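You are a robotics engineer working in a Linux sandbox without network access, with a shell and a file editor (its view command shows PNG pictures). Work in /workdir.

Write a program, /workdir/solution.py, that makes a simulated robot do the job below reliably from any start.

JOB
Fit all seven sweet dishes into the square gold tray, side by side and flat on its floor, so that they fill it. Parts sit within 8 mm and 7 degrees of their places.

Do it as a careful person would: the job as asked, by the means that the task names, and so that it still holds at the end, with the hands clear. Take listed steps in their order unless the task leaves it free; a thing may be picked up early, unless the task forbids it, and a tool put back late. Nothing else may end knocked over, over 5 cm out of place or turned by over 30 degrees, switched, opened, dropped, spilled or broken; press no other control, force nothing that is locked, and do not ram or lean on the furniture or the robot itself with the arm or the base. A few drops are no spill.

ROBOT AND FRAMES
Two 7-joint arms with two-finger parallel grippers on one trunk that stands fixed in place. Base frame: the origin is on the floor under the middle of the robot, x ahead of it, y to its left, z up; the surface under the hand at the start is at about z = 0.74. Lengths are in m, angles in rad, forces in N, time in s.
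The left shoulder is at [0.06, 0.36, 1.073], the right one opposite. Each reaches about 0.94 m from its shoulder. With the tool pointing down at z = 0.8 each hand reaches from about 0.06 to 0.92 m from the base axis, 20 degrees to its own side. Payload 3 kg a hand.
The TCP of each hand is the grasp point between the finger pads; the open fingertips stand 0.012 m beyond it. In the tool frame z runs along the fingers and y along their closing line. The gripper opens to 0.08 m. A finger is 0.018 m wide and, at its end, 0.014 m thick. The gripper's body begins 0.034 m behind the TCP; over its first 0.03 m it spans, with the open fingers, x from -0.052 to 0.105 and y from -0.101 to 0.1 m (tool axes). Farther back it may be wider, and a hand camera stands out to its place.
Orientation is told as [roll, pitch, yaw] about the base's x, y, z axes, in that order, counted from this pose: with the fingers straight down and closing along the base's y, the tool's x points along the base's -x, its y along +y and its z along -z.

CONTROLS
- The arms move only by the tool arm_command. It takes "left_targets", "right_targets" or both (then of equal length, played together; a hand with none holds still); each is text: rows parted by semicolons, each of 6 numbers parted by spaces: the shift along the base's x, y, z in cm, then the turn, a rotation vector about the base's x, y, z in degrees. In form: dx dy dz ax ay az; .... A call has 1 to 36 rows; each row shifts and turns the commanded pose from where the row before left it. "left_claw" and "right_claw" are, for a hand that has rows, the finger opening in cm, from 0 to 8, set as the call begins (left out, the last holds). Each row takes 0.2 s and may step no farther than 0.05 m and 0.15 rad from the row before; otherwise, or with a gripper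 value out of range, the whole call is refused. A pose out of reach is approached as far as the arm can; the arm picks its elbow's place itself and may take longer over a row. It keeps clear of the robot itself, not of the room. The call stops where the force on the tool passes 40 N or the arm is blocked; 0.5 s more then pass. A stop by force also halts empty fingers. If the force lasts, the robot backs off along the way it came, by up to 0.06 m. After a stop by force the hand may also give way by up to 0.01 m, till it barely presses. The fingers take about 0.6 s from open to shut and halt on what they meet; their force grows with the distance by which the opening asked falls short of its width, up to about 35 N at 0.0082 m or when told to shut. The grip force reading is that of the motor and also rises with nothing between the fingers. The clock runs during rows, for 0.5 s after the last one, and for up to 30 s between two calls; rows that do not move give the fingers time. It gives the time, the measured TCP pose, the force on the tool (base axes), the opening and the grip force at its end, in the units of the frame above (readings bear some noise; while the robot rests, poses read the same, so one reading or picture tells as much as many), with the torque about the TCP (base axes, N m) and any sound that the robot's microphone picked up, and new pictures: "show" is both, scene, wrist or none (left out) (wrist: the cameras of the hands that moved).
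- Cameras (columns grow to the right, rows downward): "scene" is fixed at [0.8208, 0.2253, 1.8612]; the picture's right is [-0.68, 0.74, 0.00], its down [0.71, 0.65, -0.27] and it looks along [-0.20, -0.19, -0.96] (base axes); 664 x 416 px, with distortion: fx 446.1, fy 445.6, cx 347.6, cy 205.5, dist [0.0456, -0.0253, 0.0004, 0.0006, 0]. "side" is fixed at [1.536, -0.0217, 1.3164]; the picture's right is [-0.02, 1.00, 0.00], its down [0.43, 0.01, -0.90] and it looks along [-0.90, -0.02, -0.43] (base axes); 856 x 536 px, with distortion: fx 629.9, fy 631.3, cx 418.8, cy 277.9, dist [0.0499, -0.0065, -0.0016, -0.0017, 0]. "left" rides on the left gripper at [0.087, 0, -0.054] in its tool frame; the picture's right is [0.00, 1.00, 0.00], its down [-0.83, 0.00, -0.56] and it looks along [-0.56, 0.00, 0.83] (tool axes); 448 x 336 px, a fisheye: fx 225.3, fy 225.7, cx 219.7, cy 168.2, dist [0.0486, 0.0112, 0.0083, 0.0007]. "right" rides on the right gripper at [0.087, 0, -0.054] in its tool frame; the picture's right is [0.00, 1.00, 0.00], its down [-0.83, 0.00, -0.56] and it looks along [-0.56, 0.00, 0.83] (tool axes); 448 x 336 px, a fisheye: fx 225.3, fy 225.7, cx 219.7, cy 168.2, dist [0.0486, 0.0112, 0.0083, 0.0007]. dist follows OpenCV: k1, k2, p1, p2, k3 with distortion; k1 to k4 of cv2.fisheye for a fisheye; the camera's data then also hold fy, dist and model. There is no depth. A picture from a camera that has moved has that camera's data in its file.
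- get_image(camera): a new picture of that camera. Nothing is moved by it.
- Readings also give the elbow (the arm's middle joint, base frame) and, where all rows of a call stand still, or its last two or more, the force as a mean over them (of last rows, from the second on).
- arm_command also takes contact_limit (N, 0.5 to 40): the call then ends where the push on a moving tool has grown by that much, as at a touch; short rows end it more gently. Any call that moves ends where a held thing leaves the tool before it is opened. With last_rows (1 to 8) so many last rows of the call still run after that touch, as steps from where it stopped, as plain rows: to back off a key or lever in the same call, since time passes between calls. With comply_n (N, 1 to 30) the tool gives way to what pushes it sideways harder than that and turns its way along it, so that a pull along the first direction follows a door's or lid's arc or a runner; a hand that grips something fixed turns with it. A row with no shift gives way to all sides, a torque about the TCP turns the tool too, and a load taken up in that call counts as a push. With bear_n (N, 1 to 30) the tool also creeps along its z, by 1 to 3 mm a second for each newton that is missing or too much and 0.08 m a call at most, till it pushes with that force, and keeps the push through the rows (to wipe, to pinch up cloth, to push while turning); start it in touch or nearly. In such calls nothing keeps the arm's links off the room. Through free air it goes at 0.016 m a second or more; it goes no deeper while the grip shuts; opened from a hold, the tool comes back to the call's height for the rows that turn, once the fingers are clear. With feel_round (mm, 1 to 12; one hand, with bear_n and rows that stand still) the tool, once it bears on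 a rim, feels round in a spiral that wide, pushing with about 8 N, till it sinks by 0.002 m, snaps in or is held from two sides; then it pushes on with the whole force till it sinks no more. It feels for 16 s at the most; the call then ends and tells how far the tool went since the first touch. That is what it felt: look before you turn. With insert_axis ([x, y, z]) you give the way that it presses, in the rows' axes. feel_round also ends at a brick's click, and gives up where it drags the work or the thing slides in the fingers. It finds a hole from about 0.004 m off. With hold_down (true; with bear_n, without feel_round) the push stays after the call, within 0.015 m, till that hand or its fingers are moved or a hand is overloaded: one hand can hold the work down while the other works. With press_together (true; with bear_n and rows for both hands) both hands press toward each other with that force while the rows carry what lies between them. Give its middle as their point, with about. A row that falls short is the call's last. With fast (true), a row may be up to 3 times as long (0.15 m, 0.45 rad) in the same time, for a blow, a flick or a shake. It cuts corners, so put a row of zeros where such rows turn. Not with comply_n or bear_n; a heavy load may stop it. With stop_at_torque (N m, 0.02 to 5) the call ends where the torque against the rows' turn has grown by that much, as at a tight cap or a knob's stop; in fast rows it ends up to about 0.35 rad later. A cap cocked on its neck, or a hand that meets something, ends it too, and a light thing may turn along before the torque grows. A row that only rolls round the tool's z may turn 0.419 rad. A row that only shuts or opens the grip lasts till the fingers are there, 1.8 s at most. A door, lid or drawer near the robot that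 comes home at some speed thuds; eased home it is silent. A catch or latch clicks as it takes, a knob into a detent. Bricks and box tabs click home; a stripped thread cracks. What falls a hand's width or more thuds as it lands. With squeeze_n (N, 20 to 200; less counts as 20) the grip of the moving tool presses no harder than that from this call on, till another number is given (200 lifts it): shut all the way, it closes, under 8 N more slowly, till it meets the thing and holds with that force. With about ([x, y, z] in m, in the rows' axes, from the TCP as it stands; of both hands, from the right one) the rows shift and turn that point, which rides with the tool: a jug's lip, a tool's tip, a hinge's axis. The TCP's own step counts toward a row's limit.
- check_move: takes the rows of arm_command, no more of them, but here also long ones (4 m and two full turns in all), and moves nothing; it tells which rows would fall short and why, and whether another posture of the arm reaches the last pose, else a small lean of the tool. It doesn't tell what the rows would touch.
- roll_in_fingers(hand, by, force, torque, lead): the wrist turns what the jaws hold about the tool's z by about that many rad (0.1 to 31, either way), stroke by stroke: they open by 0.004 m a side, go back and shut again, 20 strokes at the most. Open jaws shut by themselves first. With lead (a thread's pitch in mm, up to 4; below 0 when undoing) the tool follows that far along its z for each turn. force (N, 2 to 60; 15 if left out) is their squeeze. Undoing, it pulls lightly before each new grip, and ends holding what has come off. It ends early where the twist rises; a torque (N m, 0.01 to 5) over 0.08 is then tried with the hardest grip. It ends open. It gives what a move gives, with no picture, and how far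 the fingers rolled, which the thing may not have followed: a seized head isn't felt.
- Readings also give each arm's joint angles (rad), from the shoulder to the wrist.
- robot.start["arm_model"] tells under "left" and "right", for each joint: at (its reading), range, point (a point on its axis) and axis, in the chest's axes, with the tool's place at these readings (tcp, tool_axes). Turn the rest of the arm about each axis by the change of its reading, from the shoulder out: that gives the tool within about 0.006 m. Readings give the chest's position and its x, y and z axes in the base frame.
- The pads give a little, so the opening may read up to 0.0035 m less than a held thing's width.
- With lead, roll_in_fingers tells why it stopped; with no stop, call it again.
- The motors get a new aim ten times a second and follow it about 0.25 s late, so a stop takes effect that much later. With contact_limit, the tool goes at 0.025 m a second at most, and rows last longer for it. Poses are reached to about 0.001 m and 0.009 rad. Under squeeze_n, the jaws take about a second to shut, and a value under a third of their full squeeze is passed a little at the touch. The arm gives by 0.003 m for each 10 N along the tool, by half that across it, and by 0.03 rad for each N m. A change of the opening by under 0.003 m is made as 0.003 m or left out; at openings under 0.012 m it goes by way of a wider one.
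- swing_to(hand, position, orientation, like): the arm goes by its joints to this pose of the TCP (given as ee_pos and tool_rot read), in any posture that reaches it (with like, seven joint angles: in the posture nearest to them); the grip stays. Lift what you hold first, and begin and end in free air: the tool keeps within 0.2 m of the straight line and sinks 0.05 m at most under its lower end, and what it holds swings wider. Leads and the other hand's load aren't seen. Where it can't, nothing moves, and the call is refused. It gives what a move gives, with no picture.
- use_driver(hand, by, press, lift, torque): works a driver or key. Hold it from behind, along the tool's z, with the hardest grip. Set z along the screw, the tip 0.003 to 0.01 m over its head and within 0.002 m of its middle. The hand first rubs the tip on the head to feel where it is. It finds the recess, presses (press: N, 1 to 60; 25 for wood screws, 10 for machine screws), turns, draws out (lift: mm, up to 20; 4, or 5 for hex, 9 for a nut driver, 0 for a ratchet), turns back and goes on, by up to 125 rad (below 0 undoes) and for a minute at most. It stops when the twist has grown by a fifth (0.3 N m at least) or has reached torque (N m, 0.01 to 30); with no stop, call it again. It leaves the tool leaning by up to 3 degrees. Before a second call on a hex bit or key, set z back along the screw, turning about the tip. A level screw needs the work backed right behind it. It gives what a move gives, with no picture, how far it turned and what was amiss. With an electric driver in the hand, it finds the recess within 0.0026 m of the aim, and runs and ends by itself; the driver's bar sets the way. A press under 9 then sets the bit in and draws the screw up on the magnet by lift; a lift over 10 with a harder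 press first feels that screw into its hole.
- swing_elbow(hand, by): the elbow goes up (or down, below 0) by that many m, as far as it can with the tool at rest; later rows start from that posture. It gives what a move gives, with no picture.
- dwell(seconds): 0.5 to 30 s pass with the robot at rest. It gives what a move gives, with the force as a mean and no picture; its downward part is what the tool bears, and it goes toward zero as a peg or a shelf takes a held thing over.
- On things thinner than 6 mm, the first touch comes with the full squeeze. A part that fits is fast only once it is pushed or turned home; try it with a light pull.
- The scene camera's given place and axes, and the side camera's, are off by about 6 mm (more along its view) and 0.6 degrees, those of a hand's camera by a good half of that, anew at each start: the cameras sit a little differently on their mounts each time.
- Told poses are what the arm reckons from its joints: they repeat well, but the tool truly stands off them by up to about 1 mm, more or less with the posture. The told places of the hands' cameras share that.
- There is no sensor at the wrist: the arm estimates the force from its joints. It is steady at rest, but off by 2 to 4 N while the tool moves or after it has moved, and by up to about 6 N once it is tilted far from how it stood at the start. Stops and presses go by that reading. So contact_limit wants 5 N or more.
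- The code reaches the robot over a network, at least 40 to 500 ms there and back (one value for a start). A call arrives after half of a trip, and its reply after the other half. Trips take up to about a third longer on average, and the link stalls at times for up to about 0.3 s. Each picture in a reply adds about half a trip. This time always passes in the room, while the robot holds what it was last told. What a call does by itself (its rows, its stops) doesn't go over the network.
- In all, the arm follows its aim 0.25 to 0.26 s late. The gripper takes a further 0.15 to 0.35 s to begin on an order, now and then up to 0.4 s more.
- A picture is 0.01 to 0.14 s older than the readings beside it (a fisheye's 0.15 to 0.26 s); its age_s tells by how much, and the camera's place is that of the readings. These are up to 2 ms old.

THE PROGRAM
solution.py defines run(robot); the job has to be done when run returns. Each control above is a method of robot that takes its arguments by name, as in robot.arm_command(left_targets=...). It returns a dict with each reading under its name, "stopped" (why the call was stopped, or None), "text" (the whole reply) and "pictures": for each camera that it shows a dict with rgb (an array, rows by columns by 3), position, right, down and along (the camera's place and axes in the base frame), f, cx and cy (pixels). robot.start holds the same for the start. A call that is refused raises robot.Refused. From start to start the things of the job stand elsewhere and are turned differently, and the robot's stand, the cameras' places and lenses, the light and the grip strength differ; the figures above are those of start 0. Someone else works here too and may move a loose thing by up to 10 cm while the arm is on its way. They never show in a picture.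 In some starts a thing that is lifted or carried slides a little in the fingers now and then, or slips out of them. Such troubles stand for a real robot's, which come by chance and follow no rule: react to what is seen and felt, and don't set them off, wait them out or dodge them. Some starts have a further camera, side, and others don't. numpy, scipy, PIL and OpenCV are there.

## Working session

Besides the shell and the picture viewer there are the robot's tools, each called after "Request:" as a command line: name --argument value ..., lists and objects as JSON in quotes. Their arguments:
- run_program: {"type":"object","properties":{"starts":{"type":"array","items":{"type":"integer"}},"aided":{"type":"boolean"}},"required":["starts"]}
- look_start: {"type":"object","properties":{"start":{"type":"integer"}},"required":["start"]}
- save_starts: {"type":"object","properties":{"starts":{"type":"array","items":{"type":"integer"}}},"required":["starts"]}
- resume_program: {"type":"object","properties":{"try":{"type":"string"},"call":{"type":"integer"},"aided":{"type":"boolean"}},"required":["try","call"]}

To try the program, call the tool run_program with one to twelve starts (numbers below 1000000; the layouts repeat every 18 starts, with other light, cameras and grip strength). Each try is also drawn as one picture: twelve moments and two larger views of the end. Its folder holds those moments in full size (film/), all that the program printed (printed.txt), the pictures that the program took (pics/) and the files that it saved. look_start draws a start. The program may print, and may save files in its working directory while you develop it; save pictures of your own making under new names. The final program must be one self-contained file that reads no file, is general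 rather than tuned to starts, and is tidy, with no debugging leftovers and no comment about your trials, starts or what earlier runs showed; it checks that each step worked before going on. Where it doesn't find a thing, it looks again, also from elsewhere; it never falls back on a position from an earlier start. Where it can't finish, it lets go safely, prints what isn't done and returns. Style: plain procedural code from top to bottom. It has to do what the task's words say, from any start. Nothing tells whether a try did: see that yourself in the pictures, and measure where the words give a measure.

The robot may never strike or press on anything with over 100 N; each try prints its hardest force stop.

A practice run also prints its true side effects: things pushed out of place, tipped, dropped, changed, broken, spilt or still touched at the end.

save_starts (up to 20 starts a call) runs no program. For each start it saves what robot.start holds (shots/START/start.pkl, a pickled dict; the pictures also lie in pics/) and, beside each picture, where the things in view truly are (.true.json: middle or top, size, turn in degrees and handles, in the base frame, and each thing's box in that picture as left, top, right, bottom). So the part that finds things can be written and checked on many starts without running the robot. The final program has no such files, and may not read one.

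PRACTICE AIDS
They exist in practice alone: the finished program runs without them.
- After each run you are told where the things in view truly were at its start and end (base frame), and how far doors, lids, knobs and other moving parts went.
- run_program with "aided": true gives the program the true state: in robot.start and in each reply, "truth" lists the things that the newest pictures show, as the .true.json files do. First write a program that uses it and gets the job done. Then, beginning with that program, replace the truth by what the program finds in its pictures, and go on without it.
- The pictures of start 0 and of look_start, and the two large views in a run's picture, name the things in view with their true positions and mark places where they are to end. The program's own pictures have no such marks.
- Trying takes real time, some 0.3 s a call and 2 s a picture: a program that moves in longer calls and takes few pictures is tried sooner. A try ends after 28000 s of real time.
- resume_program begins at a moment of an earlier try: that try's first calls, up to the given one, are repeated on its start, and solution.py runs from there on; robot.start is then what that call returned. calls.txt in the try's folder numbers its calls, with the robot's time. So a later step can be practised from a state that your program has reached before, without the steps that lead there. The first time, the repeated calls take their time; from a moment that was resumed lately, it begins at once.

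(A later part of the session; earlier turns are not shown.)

```bash
cd /workdir && sed -n 830,1260p dev/core.py
```

```text
def refind_tray(job, views, place):
    """Look for the tray in views of the area round a place."""
    found = find_outlines(views, ['tray'], pose_at((*place[:2], job['table'] + TRAY_HEIGHT)), (0.3, 0.3), 3)
    best = best_fit(job, 'tray', [tray['pose'] for tray in found], views, SLIDING, WIDE, [], least_points=200)
    if best['support'] < SURE:
        return False
    turn = yaw_of(inverse(job['tray']['pose']) @ best['pose'])
    shift_tray(job, best['pose'] @ flat_pose(0, 0, 0, wrap(turn, np.pi / 2) - turn))
    job['tray'].update(lost=False, searches=0)
    return True


def refind_dish(job, dish, views, place):
    """Look for a dish in views of the area round a place."""
    others = others_than(job, dish)
    dishes = [other for other in others if other is not job['tray']]
    found = [{**dish, 'pose': pose} for pose in (levelled(job, dish['pose']), job['tray']['pose'] @ dish['slot'])]
    for level in (job['table'], job['table'] + TRAY_FLOOR):
        found += find_outlines(views, [dish['kind']], pose_at((*place[:2], level + DISH_HEIGHT)), (0.22, 0.22), 4)
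    poses = [thing['pose'] for thing in found if stands(job, thing) and clearance(thing, dishes) > -0.006]
    best = best_fit(job, dish['kind'], poses, views, SLIDING, WIDE, others, least_points=80)
    if best['support'] < SURE:
        return False
    dish.update(pose=best['pose'], lost=False, searches=0)
    dish['seated'] = is_in_slot(job, dish)
    return True


def search(job, thing):
    """Look for a lost thing round the place where it was last; from the second time on also on the whole table."""
    def refind(views, place):
        return refind_tray(job, views, place) if thing is job['tray'] else refind_dish(job, thing, views, place)

    thing['searches'] += 1
    turns = (-0.7, 0.7) if thing['searches'] == 1 else (-1.4, 0, 1.4)
    if refind(views_of(job, thing['pose'][:3, 3], 0.21, turns), thing['pose'][:3, 3]):
        return True
    if thing['searches'] == 1 or job['held']:
        return False
    views = sweep(job, 0.4 * (thing['searches'] - 2))
    return any(refind(views, np.array([x, y])) for x in (0.42, 0.6, 0.78) for y in (-0.4, -0.18, 0.04, 0.26, 0.48))


# ---------------------------------------------------------------- planning

def slot_poses(job, quarter_turns):
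    """The seven slots in the tray's frame: mirrored to suit the slanted dish, and turned."""
    mirror = -1 if any(dish['kind'] == 'back-slanted' for dish in job['dishes']) else 1
    spread = 1 + (TRAY_HALF - TRAY_WALL - 2 * UNIT) / (2 * UNIT) / 2
    return [(kind, flat_pose(0, 0, 0, quarter_turns * np.pi / 2)
             @ flat_pose(mirror * x * UNIT * spread, y * UNIT * spread, TRAY_FLOOR, mirror * np.radians(yaw)))
            for kind, x, y, yaw in SLOTS]


def grasp_pose(quarter_turns, pitch=0.0, roll=0.0):
    """The tool's pose in a dish's frame, with the pads on two faces of the knob."""
    return tool_down((0, 0, KNOB_Z), quarter_turns * np.pi / 2, pitch) @ pose_at(turn=(roll, 0, 0))


def pose_cost(job, hand, tool, knobs):
    """How ill a pose of the tool suits an arm; from 100 on it is out of reach or would touch something."""
    lengths = [stretch(hand, pose) for pose in (tool, raised(tool, CARRY))]
    if max(lengths) > ARM_LENGTH - 0.003 or abs(spin(hand, tool)) > SPIN_RANGE - 0.15:
        return 100.0
    cost = 2 * max(0, 1 - (ARM_LENGTH - max(lengths)) / 0.025) + 0.3 * max(lengths)
    cost += 3 * max(0, abs(spin(hand, tool)) - 1.9) ** 2 + 0.05 * spin(hand, tool) ** 2
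    points = apply(tool, HAND_POINTS)
    if len(job['obstacles']):
        clear = np.linalg.norm(points[:, None, :2] - job['obstacles'], axis=2).min()
        cost += 10 * max(0, 1 - clear / 0.04) ** 2 + 100 * (clear < 0.012)
    for top in knobs:
        cost += 100 * ((np.linalg.norm(points[:, :2] - top[:2], axis=1) < 0.03) & (points[:, 2] < top[2] + 0.003)).any()
    beyond = np.abs(points[:, 1] - job['middle']).max() - 0.5  # room that no view has shown to be free
    return cost + 40 * max(0, beyond)


def knob_tops(poses):
    return [apply(pose, np.array([0, 0, KNOB_Z + KNOB / 2])) for pose in poses]


def grasp_options(job, dish, goals, neighbours):
    """Ways to take a dish to one of the goals, the best first."""
    around = knob_tops([other['pose'] for other in job['dishes'] if other is not dish])
    ahead = knob_tops(neighbours)
    options = []
    for hand, quarter, pitch in itertools.product(HANDS, range(4), np.radians([0, -7, 7, -13, 13, -19, 19, -25, 25])):
        taking, roll = min((pose_cost(job, hand, dish['pose'] @ grasp_pose(quarter, pitch, roll), around)
                            + 50 * abs(roll), roll) for roll in np.radians([0, -3, 3, -6, 6, -9, 9]))
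        if taking >= 100:
            continue
        for goal, turn in itertools.product(goals, range(SYMMETRY[dish['kind']])):
            goal = goal @ flat_pose(0, 0, 0, 2 * np.pi * turn / SYMMETRY[dish['kind']])
            cost = taking + pose_cost(job, hand, goal @ grasp_pose(quarter, pitch), ahead) + 10 * abs(pitch)
            cost += 8 * dish['failed'].count((hand, quarter))
            cost += (dish['kind'], quarter) == ('small', 1)  # the camera would see little of it but its long side
            if cost < 100:
                options.append({'cost': cost, 'hand': hand, 'quarter': quarter, 'pitch': pitch, 'roll': roll, 'goal': goal})
    return sorted(options, key=lambda option: option['cost'])


def choose_slots(job):
    """Give each dish its slot, in that turn of the pattern which suits the arms best."""
    dishes = sorted(job['dishes'], key=lambda dish: [kind for kind, *_ in SLOTS].index(dish['kind'].replace('back-', '')))
    plans = []
    for quarter_turns in range(4):
        slots = slot_poses(job, quarter_turns)
        places = [job['tray']['pose'] @ pose for _, pose in slots]
        costs = {}
        for (i, dish), (j, (kind, _)) in itertools.product(enumerate(dishes), enumerate(slots)):
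            if dish['kind'].endswith(kind):
                options = grasp_options(job, dish, [places[j]], places[:j] + places[j + 1:])
                costs[i, j] = options[0]['cost'] if options else 30
                costs[i, j] += 2 * apart(dish['pose'], places[j])[0]
        for order in itertools.permutations(range(len(slots))):
            if all(pair in costs for pair in enumerate(order)):
                plans.append((sum(costs[pair] for pair in enumerate(order)), [slots[j][1] for j in order]))
    for dish, slot in zip(dishes, min(plans, key=lambda plan: plan[0])[1]):
        dish['slot'] = slot
    job['dishes'] = dishes


def best_place(job, dish):
    """The pose in the tray that leaves most room round this dish and those to come, and the gap round it."""
    into_tray = inverse(job['tray']['pose'])
    fixed = [footprint(other['kind'], into_tray @ other['pose']) for other in job['dishes']
             if other['seated'] and other is not dish]
    loose = [dish] + [other for other in job['dishes'] if not other['seated'] and other is not dish]

    def poses(shifts):
        return [pose_at((x / 1000, y / 1000, 0)) @ other['slot'] @ flat_pose(0, 0, 0, yaw / 60)
                for other, (x, y, yaw) in zip(loose, shifts.reshape(-1, 3))]

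    def gaps(foot, neighbours):
        return np.concatenate([TRAY_HALF - TRAY_WALL - np.abs(foot).ravel()]
                              + [distance_outside(foot, other) for other in neighbours]
                              + [distance_outside(other, foot) for other in neighbours])

    def crowding(shifts):
        feet = [footprint(other['kind'], pose) for other, pose in zip(loose, poses(shifts))]
        all_gaps = np.concatenate([gaps(foot, fixed + feet[:i]) for i, foot in enumerate(feet)])
        return np.log(np.exp(-all_gaps / 0.0006).sum()) + 0.002 * shifts @ shifts

    pose = poses(minimize(crowding, np.zeros(3 * len(loose)), options={'maxiter': 15, 'eps': 1e-3}).x)[0]
    return pose, gaps(footprint(dish['kind'], pose), fixed).min()


def free_places(job, dish):
    """Poses on the table with room all round for a dish, the nearest to the arms' middle first."""
    low, high = job['area']
    others = others_than(job, dish)
    spots = itertools.product(np.arange(low[0], high[0], 0.04), np.arange(low[1], high[1], 0.04))
    for x, y in sorted(spots, key=lambda spot: np.hypot(spot[0] - 0.56, (spot[1] - job['middle']) / 2)):
        for yaw in np.arange(8) * np.pi / 4:
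            place = {'kind': dish['kind'], 'pose': flat_pose(x, y, job['table'], yaw)}
            foot = footprint(dish['kind'], place['pose'])
            if ((foot > low).all() and (foot < high).all() and clearance(place, others) > 0.015
                    and (distance_outside(job['obstacles'], foot) > 0.03).all()):
                yield place['pose']


# ---------------------------------------------------------------- handling a dish

def carry_height(job, dish, goal):
    """The height for a dish's underside on its way: higher where it would pass close to an obstacle."""
    way = np.linspace(dish['pose'][:2, 3], goal[:2, 3], 30)
    radius = np.linalg.norm(FOOT[dish['kind']], axis=1).max()
    close = len(job['obstacles']) and np.linalg.norm(way[:, None] - job['obstacles'], axis=2).min() < radius + 0.02
    return max(job['table'] + (0.125 if close else CARRY), dish['pose'][2, 3] + 0.06 * np.sin(tilt_of(dish['pose'])))


def choose_grasp(job, dish, goals):
    """The best way to take a dish to one of the goals that the arm says it can follow."""
    seated = [other['pose'] for other in job['dishes'] if other['seated']]
    for option in grasp_options(job, dish, goals, seated)[:12]:
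        height = carry_height(job, dish, option['goal'])
        taking = dish['pose'] @ grasp_pose(option['quarter'], option['pitch'], option['roll'])
        setting = option['goal'] @ grasp_pose(option['quarter'], option['pitch'])
        way = [at_level(taking, height + KNOB_Z), taking, at_level(taking, height + KNOB_Z),
               at_level(setting, height + KNOB_Z), setting]
        park(job, HANDS[1 - HANDS.index(option['hand'])])
        if can_follow(job, option['hand'], way):
            return option
    return None


def pick(job, dish, option):
    """Take a dish by its knob, after a last look at it; tells whether it is in the fingers."""
    hand = option['hand']
    grasp = grasp_pose(option['quarter'], option['pitch'], option['roll'])
    dish['failed'].append((hand, option['quarter']))
    if not travel(job, hand, dish['pose'] @ raised(grasp, 0.032)):
        return False
    if not confirm(job, dish, [look(job, hand)], SLIDING, WIDE):
        print(f"The {dish['kind']} dish is no longer seen where it was.")
        dish['failed'].clear()
        lose(dish)
        return False
    above = dish['pose'] @ raised(grasp, 0.032)
    if apart(above, job['aim'][hand])[0] > 0.003 and not move(job, hand, above):
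        return False
    if not creep(job, hand, dish['pose'] @ grasp, 0.003):
        lose(dish)
        return False
    error = inverse(tool_pose(job, hand)) @ dish['pose'] @ grasp
    set_fingers(job, hand, 0)
    if not holds_knob(job, hand):
        lose(dish)
        return False
    # The pads centre the knob and square it up; only what lies in their plane is left of the error.
    error = pose_at(error[:3, 3] * (1, 0, 1), turn_of(error) * (0, 1, 0))
    dish.update(hand=hand, grip=error @ inverse(grasp_pose(option['quarter'], option['pitch'])))
    dish.update(seated=False, failed=[])
    job['held'] = dish
    return True


def still_held(job, dish):
    """Tells whether a dish is still in the fingers, and keeps its pose up to date."""
    if job['held'] is dish:
        dish['pose'] = tool_pose(job, dish['hand']) @ dish['grip']
        if not holds_knob(job, dish['hand']):
            print(f"The {dish['kind']} dish slipped out of the fingers.")
            job['held'] = None
            lose(dish)
    return job['held'] is dish


def carry(job, dish, goal):
    """Lift the held dish and take it above a pose; tells whether it got there."""
    hand, height = dish['hand'], carry_height(job, dish, goal)
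    there = (rise(job, hand, height + KNOB_Z) and holds_knob(job, hand)
             and move(job, hand, at_level(goal, height) @ inverse(dish['grip'])))
    return still_held(job, dish) and there


def measure_grip(job, dish, view):
    """See how the held dish sits in the fingers, where it may have slid or swung."""
    tool, others = view['tool'], others_than(job, dish)
    best = best_fit(job, dish['kind'], [tool @ dish['grip']], [view], IN_FINGERS, WIDE, others, tool)
    if best['support'] < 0.85:
        slides = itertools.product((-0.006, 0, 0.006), (-0.006, 0, 0.006), np.radians(range(-24, 25, 8)))
        poses = [tool @ pose_at((x, 0, z), (0, swing, 0)) @ dish['grip'] for x, z, swing in slides]
        slid = best_fit(job, dish['kind'], poses, [view], IN_FINGERS, WIDE, others, tool)
        best = slid if slid['support'] > best['support'] + 0.1 else best
    if best['support'] > SURE:
        dish.update(pose=best['pose'], grip=inverse(tool) @ best['pose'])


def lower(job, dish, goal, step):
    """Line the held dish up over a pose and creep down to it; tells whether it got there untouched."""
    hand, target = dish['hand'], goal @ inverse(dish['grip'])
    there = move(job, hand, at_level(target, max(job['aim'][hand][2, 3], target[2, 3])), 0.01) and creep(job, hand, target, step)
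    return still_held(job, dish) and there


def look_while_lowering(job, dish):
    """Measure the held dish, the tray and the dishes in it; tells whether all are accounted for."""
    view = look(job, dish['hand'])
    if not still_held(job, dish):
        return False
    measure_grip(job, dish, view)
    return watch_tray(job, [view])


def set_in_tray(job, dish, turn):
    """Bring the held dish down on the tray's floor in steps, with a look after each; tells whether it got there."""
    def goal(height):
        return raised(job['tray']['pose'] @ best_place(job, dish)[0] @ turn, height)

    for _ in range(4):
        if (carry(job, dish, job['tray']['pose'] @ dish['slot'] @ turn) and look_while_lowering(job, dish)
                and lower(job, dish, goal(DISH_HEIGHT + 0.007), 0.004) and look_while_lowering(job, dish)):
            lower(job, dish, goal(-0.0003), 0.002)
            if still_held(job, dish):
                measure_grip(job, dish, look(job, dish['hand']))
                if stands(job, dish):
                    return True
        if not still_held(job, dish) or any(other['lost'] and other['searches'] == 0 for other in job['dishes']):
            return False
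        if job['tray']['lost'] and not (search(job, job['tray']) or search(job, job['tray'])):
            return False
    return False


def put_down(job, dish):
    """Set the held dish on a free part of the table or, failing that, on what lies below it."""
    hand, tried = dish['hand'], []
    knobs = knob_tops([other['pose'] for other in job['dishes'] if other is not dish])
    for place in free_places(job, dish):
        if len(tried) == 4 or not still_held(job, dish):
            break
        if (pose_cost(job, hand, place @ inverse(dish['grip']), knobs) < 5
                and all(apart(place, other)[0] > 0.07 for other in tried)):
            tried.append(place)
            if carry(job, dish, place):
                measure_grip(job, dish, look(job, hand))
                lower(job, dish, raised(place, -0.0003), 0.003)
                if still_held(job, dish) and stands(job, dish):
                    return
    if still_held(job, dish):
        lower(job, dish, levelled(job, dish['pose']), 0.002)


def let_go(job, dish):
    """Open the fingers, rise and see how the dish stands."""
    hand = dish['hand']
    job['held'] = None
    set_fingers(job, hand, OPENING_CM)
    rise(job, hand, job['aim'][hand][2, 3] + 0.06)
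    if not dish['lost']:
        dish['pose'] = levelled(job, dish['pose'])
        view = look(job, hand)
        if confirm(job, dish, [view], SLIDING, NARROW):
            dish['seated'] = is_in_slot(job, dish)
        else:
            lose(dish)
        watch_tray(job, [view])


def bring(job, dish):
    """One attempt to take a dish to its slot or, where the arms can't do that in one go, to a better place."""
    slot = job['tray']['pose'] @ dish['slot']
    direct = choose_grasp(job, dish, [slot])
    option = direct or choose_grasp(job, dish, list(itertools.islice(free_places(job, dish), 32)))
    if option is None:
        print(f"There is no way to take the {dish['kind']} dish.")
    elif not pick(job, dish, option):
        set_fingers(job, option['hand'], OPENING_CM)
    else:
        if not (direct and set_in_tray(job, dish, inverse(slot) @ option['goal'])):
            put_down(job, dish)
        let_go(job, dish)


# ---------------------------------------------------------------- the job

def next_dish(job):
    """The dish to move next: one that lies astray in the tray, or one that crowds the next, or the next."""
    waiting = [dish for dish in job['dishes'] if not dish['seated'] and not dish['lost'] and dish['tries'] < 8]
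    if not waiting:
        return None
    dish = min(waiting, key=lambda dish: clearance(dish, [job['tray']]) > 0)
    seated = [other for other in job['dishes'] if other['seated'] and other['tries'] < 4]
    if seated and clearance(dish, [job['tray']]) > 0 and best_place(job, dish)[1] < 0.001:
        return max(seated, key=lambda other: np.abs(
            footprint(other['kind'], other['pose']).mean(0) - footprint(other['kind'], job['tray']['pose'] @ other['slot']).mean(0)).max())
    return dish


def inspect(job):
    """Look at the tray from three sides, and see that each dish in it lies level on the floor and in its slot."""
    views = views_of(job, job['tray']['pose'][:3, 3], 0.19, (-1.2, 0, 1.2))
    if not watch_tray(job, views):
        return False
    seated = [dish for dish in job['dishes'] if dish['seated']]
    for dish in seated:
        seen = best_fit(job, dish['kind'], [dish['pose']], views, FREE, NARROW, others_than(job, dish))
        if seen['support'] < SURE or not is_in_slot(job, {**dish, **seen}):
            print(f"The {dish['kind']} dish is not seen flat in its slot.")
            lose(dish)
    return all(dish['seated'] for dish in seated)


def fill_tray(job):
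    """Work till all dishes are seen in their slots or nothing more can be done; tells whether they were."""
    inspections = 0
    for _ in range(60):
        lost = [thing for thing in [job['tray']] + job['dishes'] if thing['lost'] and thing['searches'] < 3]
        if lost:
            search(job, lost[0])
            continue
        if job['tray']['lost'] or inspections == 4:
            break
        dish = next_dish(job)
        if dish is not None:
            dish['tries'] += 1
            bring(job, dish)
        elif inspect(job):
            return all(dish['seated'] for dish in job['dishes'])
        else:
            inspections += 1
    return False


def run(robot):
    job = {'robot': robot, 'reading': robot.start, 'table': TABLE_Z, 'middle': 0.09, 'dishes': [], 'held': None}
    job['aim'] = {hand: tool_pose(job, hand) for hand in HANDS}
    for hand in HANDS:
        set_fingers(job, hand, OPENING_CM)
    if not any(survey(job, yaw) for yaw in (0.0, 0.45, -0.45)):
        report = 'Not done: the tray and the seven dishes were not all found, so nothing was moved.'
    else:
        choose_slots(job)
        if fill_tray(job):
            report = 'Done: all seven dishes lie flat in the tray, side by side.'
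        else:
            left_out = ', '.join(dish['kind'] for dish in job['dishes'] if not dish['seated'])
            report = f"Not done: the last check of the tray failed. Dishes not in their places: {left_out or 'none seen'}."
    for hand in HANDS:
        park(job, hand)
    print(report)
```

```bash
cd /workdir && cat dev/tumble.py && cat dev/t_tumble.py && cat dev/hook_drop.py && cat dev/wrap.py && cat dev/util.py
```

```text
from util import *
from core import *
HEADINGS = 16


def edge_distances(view, kind, others):
    """Per heading, each pixel's distance from an edge where gold falls off that way and no known rim runs."""
    image = cv2.GaussianBlur(view['image'], (0, 0), 0.7)
    channels = colour_channels(image.reshape(-1, 1, 3)).reshape(image.shape[:2] + (4,))
    gold = channels @ np.float32((0, 0.3, 0.5, 0) if kind == 'square' else (1, 0, 0, 0))
    fall = -np.nan_to_num(np.gradient(gold))
    edge = (np.hypot(*fall) > 0.03).astype(np.uint8)
    for other in others:
        for x, y in project(view, apply(other['pose'], EDGES[other['kind']]['point'])).round().astype(int).tolist():
            cv2.circle(edge, (x, y), 2, 0, -1)
    off = np.abs(wrap(np.arctan2(*fall) - 2 * np.pi / HEADINGS * np.arange(HEADINGS)[:, None, None]))
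    distances = np.array([cv2.distanceTransform(1 - edge * (part < 0.3), cv2.DIST_L2, 3) for part in off])
    return np.where(np.isfinite(gold), distances, np.nan).astype(np.float32)


def rim_scores(kind, turns, middles, views, distances, leeway):
    """How near the rim's inner edge comes to edges in the pictures, for many poses at once."""
    polygon = inset(OUTLINE[kind], DISH_WALL)
    rim = at_height(np.linspace(polygon, np.roll(polygon, -1, 0), 7, axis=1)[:, 1:-1].reshape(-1, 2), 0).astype(np.float32)
    axes = turns.as_matrix().astype(np.float32)
    total, count = np.zeros((2, len(axes), len(polygon)), np.float32)
    for view, distance in zip(views, distances):
        eye, camera = np.float32(view['pose'][:3, 3]), np.float32(view['pose'][:3, :3])
        rays = eye - middles.astype(np.float32)
        facing = np.flatnonzero((rays * axes[:, :, 2]).sum(1) > 0.35 * np.linalg.norm(rays, axis=1))
        pixels = to_pixels(view, (rim @ axes[facing].transpose(0, 2, 1) - rays[facing, None]) @ camera)
        x, y = pixels.reshape(len(facing), len(polygon), 5, 2).transpose(3, 0, 1, 2)
        inward = np.arctan2(x[..., :1] - x[..., -1:], y[..., -1:] - y[..., :1])
        off = distance[(inward * HEADINGS / (2 * np.pi)).round().astype(int) % HEADINGS,
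                       (y + 0.5).astype(int).clip(0, distance.shape[1] - 1), (x + 0.5).astype(int).clip(0, distance.shape[2] - 1)]
        total[facing] += np.nan_to_num((1 - off / leeway).clip(0)).sum(2)
        count[facing] += np.isfinite(off).sum(2)
    sides = total / (count + 2)
    return sides.mean(1) + sides.min(1)


def tumbled_poses(job, kind, views, others, place, seed=0, n=300000):
    """Likely poses of a dish that lies any way up near a place: the best of many guesses, refined in rounds."""
    random = np.random.default_rng(seed)
    distances = [edge_distances(view, kind, others) for view in views]
    lean = random.uniform(0, 2 * np.pi, n)
    turns = Rotation.from_euler('ZYZ', np.column_stack([lean, 1.7 * random.random(n), random.uniform(0, 2 * np.pi, n)]))
    corners = np.vstack([at_height(OUTLINE[kind], -DISH_HEIGHT), at_height(OUTLINE[kind], 0)])
    heights = job['table'] - (turns.as_matrix()[:, 2] @ corners.T).min(1) + 0.03 * random.random(n) ** 2
    middles = np.column_stack([random.normal(place[:2], 0.06, (n, 2)), heights])
    scores = rim_scores(kind, turns, middles, views, distances, 16)
    for keep, leeway in ((3000, 12), (1500, 9), (800, 7), (400, 5), (200, 4), (100, 3)):
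        best = np.argsort(-scores)[:keep]
        turns, middles = turns[best], middles[best]
        for _ in range(2):
            shake = random.normal(size=(keep, 12, 6)) * leeway * np.repeat((0.0004, 0.008), 3)
            shake[:, 0] = 0
            parents = np.repeat(np.arange(keep), 12)
            turns = Rotation.from_rotvec(shake[..., 3:].reshape(-1, 3)) * turns[parents]
            middles = middles[parents] + shake[..., :3].reshape(-1, 3)
            scores = rim_scores(kind, turns, middles, views, distances, leeway)
            best = 12 * np.arange(keep) + scores.reshape(keep, 12).argmax(1)
            turns, middles, scores = turns[best], middles[best], scores[best]
    return [pose_at(middles[i], turns[int(i)].as_rotvec()) @ pose_at((0, 0, -DISH_HEIGHT)) for i in np.argsort(-scores)[:25]]
from tumble import *
import tumble, re, glob, os, time
from multiprocessing import Pool
cv2.setNumThreads(1)
WORD={'large':'large','medium':'cream','slanted':'slanted','back-slanted':'slanted','square':'square','small':'small'}
def cases(prefix):
    for run in sorted(os.path.basename(p) for p in glob.glob('/workdir/runs/%s_*'%prefix)):
        T=open(f'/workdir/runs/{run}/trace.txt').read().split('\n'); L=None
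        for n,l in enumerate(T):
            if 'slipped out' in l:
                L=L or load(run)
                k=int(re.search(r'look (\d+)',next(x for x in T[n:] if 'views_of' in x)).group(1))
                e=L[k]; kind=l.split()[1]; i=[i for i,d in enumerate(e['before']['dishes']) if d['lost'] and d['searches']==1 and d['kind']==kind][-1]
                ts=[t for t in e['truth'] if WORD[kind] in t['name']]
                t=min(ts,key=lambda t:np.hypot(*(t['centre'][:2]-e['before']['dishes'][i]['pose'][:2,3])))
                m=k
                while m<len(L) and L[m]['who']=='views_of': m+=1
                if t['tilt']>2: yield run,k,i,t,L[k:m]
def one(case):
    run,k,i,t,es=case
    job=job_of(es[0],'before'); d=job['dishes'][i]; views=[view_of(e,job) for e in es]; others=others_than(job,d)
    t0=time.process_time()
    poses=tumbled_poses(job,d['kind'],views,others,d['pose'][:3,3]); t1=time.process_time()
    b=best_fit(job,d['kind'],poses,views,FREE,NARROW*2,others,least_points=60)
    if not b['support']: return '%s %d none'%(run,k),None
    F=np.vstack([at_height(FOOT[d['kind']],0)]); mid=apply(b['pose'],np.array([*(F[:,:2].min(0)+F[:,:2].max(0))/2,0.027]))
    v=max(views,key=lambda v:support(b,[v],others)[1]); im=overlay(b,v,others,scale=3)
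    return '%s %d %s views %d true tilt %d: sup %.2f n %d tilt %.1f err %s  %.1fs+%.1fs'%(run,k,d['kind'],len(views),t['tilt'],b['support'],b['points'],np.degrees(tilt_of(b['pose'])),np.round((mid-t['centre'])*1000),t1-t0,time.process_time()-t1),im[:400,:400]
if __name__=='__main__':
    f='/workdir/dev/cases_%s.pkl'%sys.argv[1]
    if not os.path.exists(f): pickle.dump(list(cases(sys.argv[1])),open(f,'wb'))
    ims=[]
    with Pool(2) as p:
        for s,im in p.imap(one,pickle.load(open(f,'rb'))):
            print(s,flush=True)
            if im is not None: ims.append(im)
    save('a.png',tile(ims,5))

# ---- development only: drop the held dish at a random point of its way to the tray
import sys as _sys
_RNG = None
_DROPS = {}
def hook(job, hand, goal, step, o):
    global _RNG
    if _RNG is None: _RNG = np.random.default_rng(int(abs(job['tray']['pose'][0, 3]) * 1e7)) if job.get('tray') and job['held'] else None
    d = job['held']
    if d is None or _sys._getframe(2).f_code.co_name != 'carry' or _sys._getframe(3).f_code.co_name != 'set_in_tray': return
    start = job['aim'][hand]; way = np.linalg.norm((goal - start)[:2, 3])
    if way < 0.05 or _DROPS.get(id(d)) or sum(_DROPS.values()) >= 3 or _RNG.random() > 0.45: return
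    _DROPS[id(d)] = 1
    part = max(0.1, 1 - _RNG.uniform(0, 0.17) / way)
    rows, _ = rows_between(hand, start, goal, 0.04, 0.14)
    n = max(1, round(part * len(rows)))
    play_rows(job, hand, rows[:n] + [STILL] * 2)
    play_rows(job, hand, [STILL] * 3, **{hand + '_claw': 3.5})
    play_rows(job, hand, [STILL], **{hand + '_claw': 0})
    job['aim'][hand] = tool_pose(job, hand)
    print('The DROP', d['kind'], _fmt(tool_pose(job, hand) @ d['grip']), 'w', job['reading'][hand + '_width'])
    _JOB['skip'] = True
_move1 = move
def move(job, hand, goal, step=0.04, **o):
    hook_(job, hand, goal, step, o)
    if _JOB.pop('skip', False): return False
    return _move1(job, hand, goal, step, **o)
hook_ = hook; del hook


# ================= development wrapper (never part of the final program)
import pickle as _pk, time as _tm, traceback as _tb, copy as _cp
_LOG = []
_TRACE = []
import builtins as _bi
def print(*a):
    line = ' '.join(str(x) for x in a); _TRACE.append(line)
    if any(k in line for k in ('FAILED', 'REFUSED', 'STOPPED', 'SLID', 'SOUND', 'The ', 'There ', 'one:', 'CPU', 'Traceback', 'search', 'put_down', 'gap', 'short')): _bi.print(line[:170] if 'Traceback' not in line else line)
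_run, _look, _move, _confirm, _best_fit, _measure_grip = run, look, move, confirm, best_fit, measure_grip
def _fmt(p): return '(%.4f %.4f %.4f yaw %.1f tilt %.1f)' % (*p[:3, 3], np.degrees(yaw_of(p)), np.degrees(tilt_of(p)))
def _state(job):
    return _cp.deepcopy({k: job.get(k) for k in ('tray', 'dishes', 'mount', 'table', 'obstacles', 'area', 'held', 'middle')})
_JOB = {}
def look(job, camera):
    _JOB['job'] = job
    if _LOG: _LOG[-1]['after'] = _state(job)
    v = _look(job, camera)
    import sys as _s
    who = _s._getframe(1).f_code.co_name
    _LOG.append({'view': {k: x for k, x in v.items() if k != 'image'}, 'before': _state(job), 't': job['reading']['t'], 'truth': _JOB.get('truth'), 'who': who})
    if who not in ('sweep', 'circle_tray'): print('  look', len(_LOG) - 1, who, camera, 't', job['reading']['t'])
    return v
def move(job, hand, goal, step=0.04, **o):
    if 'hook' in globals(): hook(job, hand, goal, step, o)
    ok = _move(job, hand, goal, step, **o)
    r = job['reading']
    if not ok or o:
        t = tool_pose(job, hand)
        print('  move', hand, 't', r['t'], 'ok' if ok else 'FAILED', 'err', np.round((t - goal)[:3, 3] * 1000, 1), '%.2f deg' % np.degrees(apart(t, goal)[1]), 'at', r[hand + '_ee_pos'], 'F', r[hand + '_wrist_force'], 'w', r[hand + '_width'], '' if ok else [l for l in r['text'].split('\n') if 'stopped' in l or 'reach' in l])
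    snd = [l for l in r['text'].split('\n') if 'sound' in l or 'heard' in l]
    if snd: print('  SOUND', snd)
    return ok
def best_fit(*a, **k):
    b = _best_fit(*a, **k); _JOB['s'] = (b['support'], b['points'], len(a[2])); return b
def confirm(job, thing, views, play, reaches):
    last = thing['pose']; ok = _confirm(job, thing, views, play, reaches)
    d = (thing['pose'] - last)[:3, 3] * 1000
    if ok is not True or play is not RESTING or np.abs(d).max() > 1.0 or _JOB['s'][0] < 0.75:
        if _JOB['s'][1] >= 20 or play is not RESTING or thing['kind'] == 'tray':
            print('    confirm', thing['kind'], ok, '%.2f n %d' % _JOB['s'][:2], 'd', np.round(d, 1), '%.1f' % np.degrees(yaw_of(inverse(last) @ thing['pose'])))
    return ok
def measure_grip(job, dish, view):
    last = dish['grip']; _measure_grip(job, dish, view)
    e = dish['grip'] @ inverse(last)
    big = np.abs(e[:3, 3]).max() > 0.0015 or np.abs(turn_of(e)).max() > 0.025
    print('    grip', dish['kind'], '%.2f n %d starts %d' % _JOB['s'], 'd', np.round(e[:3, 3] * 1000, 1), np.round(np.degrees(turn_of(e)), 1), 'SLID' if big else '')
def _traced(name, show):
    f = globals().get(name)
    if f is None: return
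    def g(*a, **k):
        t = _tm.process_time(); r = f(*a, **k)
        out = show(a, r)
        if out is not None: print(name, '%.1fs' % (_tm.process_time() - t), out)
        return r
    globals()[name] = g
_traced('survey', lambda a, r: '%s table %.4f mounts %s obstacles %d\n' % (r, a[0]['table'], {h: np.round(np.r_[m[:3] * 1000, np.degrees(m[3:])], 2).tolist() for h, m in a[0]['mount'].items()}, len(a[0].get('obstacles', []))) + '\n'.join('   %s %s like %.2f sup %.2f' % (d['kind'], _fmt(d['pose']), d.get('likeness', 0), d.get('support', 0)) for d in [a[0].get('tray')] + a[0]['dishes'] if d))
_traced('choose_slots', lambda a, r: '')
_traced('choose_grasp', lambda a, r: '%s goals %d %s' % (a[1]['kind'], len(a[2]), r and {k: (round(float(v), 2) if not isinstance(v, str) else v) for k, v in r.items() if k != 'goal'}))
_traced('best_place', lambda a, r: '%s gap %.1f mm' % (a[1]['kind'], r[1] * 1000) if r[1] < 0.002 else None)
_traced('search', lambda a, r: '%s %s %s sup %.2f' % (a[1]['kind'], r, _fmt(a[1]['pose']), _JOB['s'][0]))
_traced('stands', lambda a, r: None if a[0]['held'] is not a[1] else '%s %s' % (r, np.round(np.percentile(apply(a[1]['pose'], at_height(FOOT[a[1]['kind']], 0))[:, 2] - ground_at(a[0], a[1]['pose'][:3, 3]), [0, 100]) * 1000, 1)))
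_traced('put_down', lambda a, r: a[1]['kind'])
_traced('inspect', lambda a, r: r)
_traced('bring', lambda a, r: '=== %s seated %s lost %s %s' % (a[1]['kind'], a[1]['seated'], a[1]['lost'], _fmt(a[1]['pose'])))
_watch = watch_tray
def watch_tray(job, views):
    last = job['tray']['pose']; r = _watch(job, views); d = (job['tray']['pose'] - last)[:2, 3] * 1000
    if np.abs(d).max() > 0.8: print('    tray shift', np.round(d, 1))
    return r
class _Robot:
    def __init__(s, r): s.r = r; s.start = r.start; s.Refused = r.Refused
    def __getattr__(s, n):
        def f(**k):
            try: out = getattr(s.r, n)(**k)
            except s.Refused as e:
                print('  REFUSED', n, str(e)[:300]); raise
            if n == 'swing_to' and out['stopped']: print('  SWING STOPPED', out['stopped'], out[k['hand'] + '_ee_pos'], out[k['hand'] + '_elbow'])
            if n != 'check_move' and 'right_elbow' in out: _JOB['elbow'] = min(_JOB.get('elbow', (0, 0)), (out['right_elbow'][1], out['t']))
            if n == 'get_image': _JOB['truth'] = out.get('truth')
            if n == 'check_move' and 'short' in out['text']: print('  check:', out['text'][:260])
            return out
        return f
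def run(robot):
    try:
        _run(_Robot(robot))
    except Exception:
        print(_tb.format_exc())
    if _LOG: _LOG[-1]['after'] = _state(_JOB['job'])
    _pk.dump(_LOG, open('log.pkl', 'wb'))
    print('CPU %.0f s' % _tm.process_time(), 'elbow', _JOB.get('elbow'))
    open('trace.txt', 'w').write('\n'.join(_TRACE))
import sys, pickle, copy
sys.path.insert(0, '/workdir/dev')
import numpy as np, cv2
import core as C
def load(run):
    return pickle.load(open(f'/workdir/runs/{run}/log.pkl', 'rb'))
def job_of(entry, when='after'):
    job = copy.deepcopy(entry[when]); return job
def view_of(entry, job):
    return C.aim_view(job, dict(entry['view']))
def crop(view, pts, pad=25, scale=4, img=None):
    px = C.project(view, pts)
    lo = np.clip(px.min(0) - pad, 0, None).astype(int); hi = np.minimum(px.max(0) + pad, view['rgb'].shape[1::-1]).astype(int)
    im = (view['rgb'] if img is None else img)[lo[1]:hi[1], lo[0]:hi[0]]
    im = cv2.resize(im, None, fx=scale, fy=scale, interpolation=cv2.INTER_CUBIC)
    return np.ascontiguousarray(im), lambda p: ((np.asarray(p) - lo + 0.5) * scale - 0.5)
def tile(ims, cols):
    h = max(i.shape[0] for i in ims); w = max(i.shape[1] for i in ims)
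    rows = (len(ims) + cols - 1) // cols
    out = np.zeros((rows * h, cols * w, 3), np.uint8)
    for k, i in enumerate(ims):
        out[k // cols * h:k // cols * h + i.shape[0], k % cols * w:k % cols * w + i.shape[1]] = i
    return out
def save(name, rgb): cv2.imwrite('/workdir/view/' + name, rgb[..., ::-1])
def overlay(thing, view, others, scale=3, reach=3, gain=1.4):
    pts = C.apply(thing['pose'], np.vstack([C.at_height(C.FOOT[thing['kind']], z) for z in (0, 0.025)]))
    im, f = crop(view, pts, 10, scale)
    im = np.clip(im * gain, 0, 255).astype(np.uint8)
    e = C.measure_edges(thing, view, others, reach)
    if e is not None:
        for p, a, o, s in zip(e['pixel'], e['across'], e['offset'], e['strength']):
            q = f(p + a * o); p = f(p)
            col = (255, 0, 0) if s < 0.015 else ((0, 255, 0) if abs(o) < 1.3 else (255, 0, 255))
            cv2.line(im, tuple(np.round(p).astype(int)), tuple(np.round(q).astype(int)), col, 1)
            cv2.circle(im, tuple(np.round(q).astype(int)), 1, col, -1)
    return im
```

```bash
cd /workdir && cp dev/core.py dev/core_v4.py && cp dev/core.py solution.py && python -c "import solution"
```

```text
(no output)
```

Request:
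run_program --starts '[101,102,103,104,105,106,107,108,109,110]'

```text
start 101: the program ran to its end; ended at 343 s after 197 calls; force stops 0; side effects: none; picture: runs/015_start101/film.png
truly, at the start (base frame, m): gold sweet tray middle [0.653, -0.014, 0.751], turned -85.0 degrees; large teal dish middle [0.627, 0.206, 0.767], turned 9.0 degrees; large teal dish middle [0.704, -0.232, 0.767], turned 5.0 degrees; cream dish middle [0.513, -0.398, 0.767], turned 168.0 degrees; slanted blue dish middle [0.716, -0.404, 0.767], turned 40.0 degrees; small pink dish middle [0.855, 0.199, 0.767], turned 76.0 degrees; square yellow dish middle [0.745, 0.429, 0.767], turned 151.0 degrees; small pink dish middle [0.601, 0.343, 0.767], turned 8.0 degrees
truly, at the end (base frame, m): gold sweet tray middle [0.653, -0.014, 0.751], turned -85.0 degrees; large teal dish middle [0.648, 0.043, 0.775], turned -176.0 degrees; large teal dish middle [0.596, -0.019, 0.775], turned -85.0 degrees; cream dish middle [0.742, -0.09, 0.775], turned -130.0 degrees; slanted blue dish middle [0.631, -0.101, 0.775], turned 5.0 degrees; small pink dish middle [0.655, -0.043, 0.775], turned 5.0 degrees; square yellow dish middle [0.708, -0.009, 0.775], turned 50.0 degrees; small pink dish middle [0.734, 0.048, 0.775], turned 95.0 degrees
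Done: all seven dishes lie flat in the tray, side by side.

start 102: the program ran to its end; ended at 420 s after 223 calls; force stops 0; side effects: none; picture: runs/015_start102/film.png
truly, at the start (base frame, m): gold sweet tray middle [0.639, 0.046, 0.751], turned -174.0 degrees; large teal dish middle [0.656, 0.256, 0.767], turned 2.0 degrees; large teal dish middle [0.641, -0.174, 0.767], turned -2.0 degrees; cream dish middle [0.59, -0.362, 0.767], turned 73.0 degrees; slanted blue dish middle [0.874, -0.168, 0.767], turned -131.0 degrees; small pink dish middle [0.799, 0.372, 0.767], turned 102.0 degrees; square yellow dish middle [0.537, 0.52, 0.767], turned -41.0 degrees; small pink dish middle [0.544, 0.361, 0.767], turned -3.0 degrees
truly, at the end (base frame, m): gold sweet tray middle [0.639, 0.046, 0.751], turned -174.0 degrees; large teal dish middle [0.633, 0.104, 0.775], turned -174.0 degrees; large teal dish middle [0.582, 0.042, 0.775], turned -84.0 degrees; cream dish middle [0.73, -0.027, 0.775], turned -129.0 degrees; slanted blue dish middle [0.619, -0.04, 0.775], turned -174.0 degrees; small pink dish middle [0.718, 0.111, 0.775], turned 96.0 degrees; square yellow dish middle [0.693, 0.052, 0.775], turned -129.0 degrees; small pink dish middle [0.641, 0.018, 0.775], turned 7.0 degrees
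The large dish is no longer seen where it was.
The medium dish slipped out of the fingers.
Done: all seven dishes lie flat in the tray, side by side.

start 103: the program ran to its end; ended at 352 s after 199 calls; force stops 0; side effects: none; picture: runs/015_start103/film.png
truly, at the start (base frame, m): gold sweet tray middle [0.666, -0.023, 0.751], turned -90.0 degrees; large teal dish middle [0.52, 0.18, 0.767], turned -9.0 degrees; large teal dish middle [0.541, -0.281, 0.767], turned 172.0 degrees; cream dish middle [0.637, -0.45, 0.767], turned -139.0 degrees; slanted blue dish middle [0.843, -0.246, 0.767], turned -100.0 degrees; small pink dish middle [0.75, 0.239, 0.767], turned 74.0 degrees; square yellow dish middle [0.69, 0.416, 0.767], turned -92.0 degrees; small pink dish middle [0.52, 0.352, 0.767], turned 114.0 degrees; sweet set carton middle [0.95, 0.37, 0.79], turned -87.0 degrees
truly, at the end (base frame, m): gold sweet tray middle [0.666, -0.023, 0.751], turned -90.0 degrees; large teal dish middle [0.667, 0.035, 0.775], turned 180.0 degrees; large teal dish middle [0.609, -0.022, 0.775], turned -90.0 degrees; cream dish middle [0.749, -0.106, 0.775], turned -135.0 degrees; slanted blue dish middle [0.638, -0.106, 0.775], turned 0.0 degrees; small pink dish middle [0.666, -0.051, 0.775], turned 0.0 degrees; square yellow dish middle [0.721, -0.023, 0.775], turned 134.0 degrees; small pink dish middle [0.752, 0.034, 0.775], turned 90.0 degrees
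Done: all seven dishes lie flat in the tray, side by side.

start 104: the program ran to its end; ended at 489 s after 278 calls; force stops 0; side effects: none; picture: runs/015_start104/film.png
truly, at the start (base frame, m): gold sweet tray middle [0.658, -0.002, 0.751], turned -83.0 degrees; large teal dish middle [0.667, 0.227, 0.767], turned 0.0 degrees; large teal dish middle [0.673, -0.21, 0.767], turned 179.0 degrees; cream dish middle [0.359, -0.281, 0.767], turned 113.0 degrees; slanted blue dish middle [0.802, -0.366, 0.767], turned -150.0 degrees; small pink dish middle [0.756, 0.35, 0.767], turned 52.0 degrees; square yellow dish middle [0.507, 0.423, 0.767], turned 167.0 degrees; small pink dish middle [0.447, 0.159, 0.767], turned -37.0 degrees
truly, at the end (base frame, m): gold sweet tray middle [0.658, -0.002, 0.751], turned -83.0 degrees; large teal dish middle [0.65, 0.055, 0.775], turned -173.0 degrees; large teal dish middle [0.601, -0.009, 0.775], turned -82.0 degrees; cream dish middle [0.751, -0.074, 0.775], turned -128.0 degrees; slanted blue dish middle [0.642, -0.088, 0.775], turned -172.0 degrees; small pink dish middle [0.811, 0.304, 0.765], turned 57.0 degrees; square yellow dish middle [0.713, 0.006, 0.775], turned 53.0 degrees; small pink dish middle [0.735, 0.065, 0.775], turned 97.0 degrees
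The small dish slipped out of the fingers.
The small dish slipped out of the fingers.
Not done: the last check of the tray failed. Dishes not in their places: small.

start 105: the program ran to its end; ended at 319 s after 198 calls; force stops 0; side effects: none; picture: runs/015_start105/film.png
truly, at the start (base frame, m): gold sweet tray middle [0.653, -0.002, 0.751], turned 94.0 degrees; large teal dish middle [0.684, 0.221, 0.767], turned 16.0 degrees; large teal dish middle [0.644, -0.203, 0.767], turned 178.0 degrees; cream dish middle [0.408, -0.33, 0.767], turned 87.0 degrees; slanted blue dish middle [0.687, -0.376, 0.767], turned 71.0 degrees; small pink dish middle [0.618, 0.399, 0.767], turned -13.0 degrees; square yellow dish middle [0.47, 0.457, 0.767], turned -175.0 degrees; small pink dish middle [0.328, 0.291, 0.767], turned -149.0 degrees
truly, at the end (base frame, m): gold sweet tray middle [0.653, -0.002, 0.751], turned 94.0 degrees; large teal dish middle [0.649, 0.056, 0.775], turned -176.0 degrees; large teal dish middle [0.595, -0.005, 0.775], turned -86.0 degrees; cream dish middle [0.741, -0.079, 0.775], turned -132.0 degrees; slanted blue dish middle [0.63, -0.088, 0.775], turned -176.0 degrees; small pink dish middle [0.654, -0.031, 0.775], turned 4.0 degrees; square yellow dish middle [0.708, 0.002, 0.775], turned 49.0 degrees; small pink dish middle [0.734, 0.06, 0.775], turned 94.0 degrees
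Done: all seven dishes lie flat in the tray, side by side.

start 106: the program ran to its end; ended at 374 s after 226 calls; force stops 0; side effects: none; picture: runs/015_start106/film.png
truly, at the start (base frame, m): gold sweet tray middle [0.638, 0.044, 0.751], turned 99.0 degrees; large teal dish middle [0.623, 0.264, 0.767], turned 0.0 degrees; large teal dish middle [0.546, -0.205, 0.767], turned 154.0 degrees; cream dish middle [0.529, -0.434, 0.767], turned 178.0 degrees; slanted blue dish middle [0.769, -0.291, 0.767], turned -52.0 degrees; small pink dish middle [0.731, 0.438, 0.767], turned -125.0 degrees; square yellow dish middle [0.621, 0.479, 0.767], turned -170.0 degrees; small pink dish middle [0.372, 0.386, 0.767], turned -142.0 degrees; sweet set carton middle [0.9, 0.47, 0.79], turned -87.0 degrees
truly, at the end (base frame, m): gold sweet tray middle [0.638, 0.044, 0.751], turned 99.0 degrees; large teal dish middle [0.629, 0.101, 0.775], turned -171.0 degrees; large teal dish middle [0.581, 0.036, 0.775], turned -81.0 degrees; cream dish middle [0.732, -0.025, 0.775], turned -127.0 degrees; slanted blue dish middle [0.623, -0.043, 0.775], turned 9.0 degrees; small pink dish middle [0.714, 0.112, 0.775], turned 99.0 degrees; square yellow dish middle [0.693, 0.053, 0.775], turned 54.0 degrees; small pink dish middle [0.643, 0.014, 0.775], turned 9.0 degrees
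The square dish is not seen flat in its slot.
The square dish is not seen flat in its slot.
Done: all seven dishes lie flat in the tray, side by side.

start 107: the program ran to its end; ended at 352 s after 197 calls; force stops 0; side effects: none; picture: runs/015_start107/film.png
truly, at the start (base frame, m): gold sweet tray middle [0.633, 0.101, 0.751], turned -82.0 degrees; large teal dish middle [0.691, 0.307, 0.767], turned -2.0 degrees; large teal dish middle [0.596, -0.133, 0.767], turned 171.0 degrees; cream dish middle [0.631, -0.349, 0.767], turned 74.0 degrees; slanted blue dish middle [0.862, -0.148, 0.767], turned -7.0 degrees; small pink dish middle [0.798, 0.458, 0.767], turned -1.0 degrees; square yellow dish middle [0.625, 0.508, 0.767], turned 142.0 degrees; small pink dish middle [0.487, 0.443, 0.767], turned 130.0 degrees
truly, at the end (base frame, m): gold sweet tray middle [0.633, 0.101, 0.751], turned -82.0 degrees; large teal dish middle [0.626, 0.157, 0.775], turned -172.0 degrees; large teal dish middle [0.578, 0.093, 0.775], turned -82.0 degrees; cream dish middle [0.728, 0.031, 0.775], turned -127.0 degrees; slanted blue dish middle [0.618, 0.014, 0.775], turned 8.0 degrees; small pink dish middle [0.639, 0.072, 0.775], turned 8.0 degrees; square yellow dish middle [0.688, 0.109, 0.775], turned 53.0 degrees; small pink dish middle [0.71, 0.169, 0.775], turned 98.0 degrees
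Done: all seven dishes lie flat in the tray, side by side.

start 108: the program ran to its end; ended at 358 s after 225 calls; force stops 0; side effects: none; picture: runs/015_start108/film.png
truly, at the start (base frame, m): gold sweet tray middle [0.653, 0.024, 0.751], turned -90.0 degrees; large teal dish middle [0.667, 0.222, 0.767], turned 2.0 degrees; large teal dish middle [0.64, -0.223, 0.767], turned 173.0 degrees; cream dish middle [0.571, -0.433, 0.767], turned -20.0 degrees; slanted blue dish middle [0.762, -0.448, 0.767], turned 92.0 degrees; small pink dish middle [0.829, 0.23, 0.767], turned 71.0 degrees; square yellow dish middle [0.692, 0.431, 0.767], turned -62.0 degrees; small pink dish middle [0.483, 0.235, 0.767], turned -177.0 degrees
truly, at the end (base frame, m): gold sweet tray middle [0.653, 0.024, 0.751], turned -90.0 degrees; large teal dish middle [0.651, 0.082, 0.775], turned -180.0 degrees; large teal dish middle [0.595, 0.024, 0.775], turned -89.0 degrees; cream dish middle [0.735, -0.058, 0.775], turned -134.0 degrees; slanted blue dish middle [0.625, -0.06, 0.775], turned -180.0 degrees; small pink dish middle [0.736, 0.082, 0.775], turned 90.0 degrees; square yellow dish middle [0.708, 0.026, 0.775], turned -45.0 degrees; small pink dish middle [0.653, -0.005, 0.775], turned 0.0 degrees
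The large dish is no longer seen where it was.
The small dish slipped out of the fingers.
Done: all seven dishes lie flat in the tray, side by side.

start 109: the program ran to its end; ended at 322 s after 210 calls; force stops 0; side effects: none; picture: runs/015_start109/film.png
truly, at the start (base frame, m): gold sweet tray middle [0.596, 0.001, 0.751], turned 94.0 degrees; large teal dish middle [0.542, 0.205, 0.767], turned 2.0 degrees; large teal dish middle [0.541, -0.228, 0.767], turned 2.0 degrees; cream dish middle [0.576, -0.404, 0.767], turned 142.0 degrees; slanted blue dish middle [0.832, -0.296, 0.767], turned -18.0 degrees; small pink dish middle [0.737, 0.268, 0.767], turned 60.0 degrees; square yellow dish middle [0.624, 0.463, 0.767], turned 145.0 degrees; small pink dish middle [0.552, 0.336, 0.767], turned 40.0 degrees
truly, at the end (base frame, m): gold sweet tray middle [0.596, 0.001, 0.751], turned 94.0 degrees; large teal dish middle [0.593, 0.059, 0.775], turned -177.0 degrees; large teal dish middle [0.539, -0.001, 0.775], turned -86.0 degrees; cream dish middle [0.684, -0.076, 0.775], turned -131.0 degrees; slanted blue dish middle [0.574, -0.084, 0.775], turned 3.0 degrees; small pink dish middle [0.598, -0.027, 0.775], turned 4.0 degrees; square yellow dish middle [0.651, 0.006, 0.775], turned 48.0 degrees; small pink dish middle [0.678, 0.063, 0.775], turned 94.0 degrees
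The large dish is no longer seen where it was.
Done: all seven dishes lie flat in the tray, side by side.

start 110: the program ran to its end; ended at 414 s after 227 calls; force stops 0; side effects: none; picture: runs/015_start110/film.png
truly, at the start (base frame, m): gold sweet tray middle [0.62, 0.112, 0.751], turned -89.0 degrees; large teal dish middle [0.593, 0.314, 0.767], turned -3.0 degrees; large teal dish middle [0.619, -0.117, 0.767], turned -179.0 degrees; cream dish middle [0.475, -0.27, 0.767], turned -93.0 degrees; slanted blue dish middle [0.799, -0.283, 0.767], turned -71.0 degrees; small pink dish middle [0.87, 0.313, 0.767], turned 106.0 degrees; square yellow dish middle [0.685, 0.538, 0.767], turned -28.0 degrees; small pink dish middle [0.504, 0.503, 0.767], turned -58.0 degrees
truly, at the end (base frame, m): gold sweet tray middle [0.62, 0.112, 0.751], turned -89.0 degrees; large teal dish middle [0.563, 0.112, 0.775], turned -89.0 degrees; large teal dish middle [0.619, 0.169, 0.775], turned -179.0 degrees; cream dish middle [0.705, 0.031, 0.775], turned -134.0 degrees; slanted blue dish middle [0.594, 0.028, 0.775], turned 1.0 degrees; small pink dish middle [0.622, 0.084, 0.775], turned 1.0 degrees; square yellow dish middle [0.676, 0.113, 0.775], turned -134.0 degrees; small pink dish middle [0.704, 0.17, 0.775], turned 91.0 degrees
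The large dish slipped out of the fingers.
The slanted dish slipped out of the fingers.
Done: all seven dishes lie flat in the tray, side by side.
```

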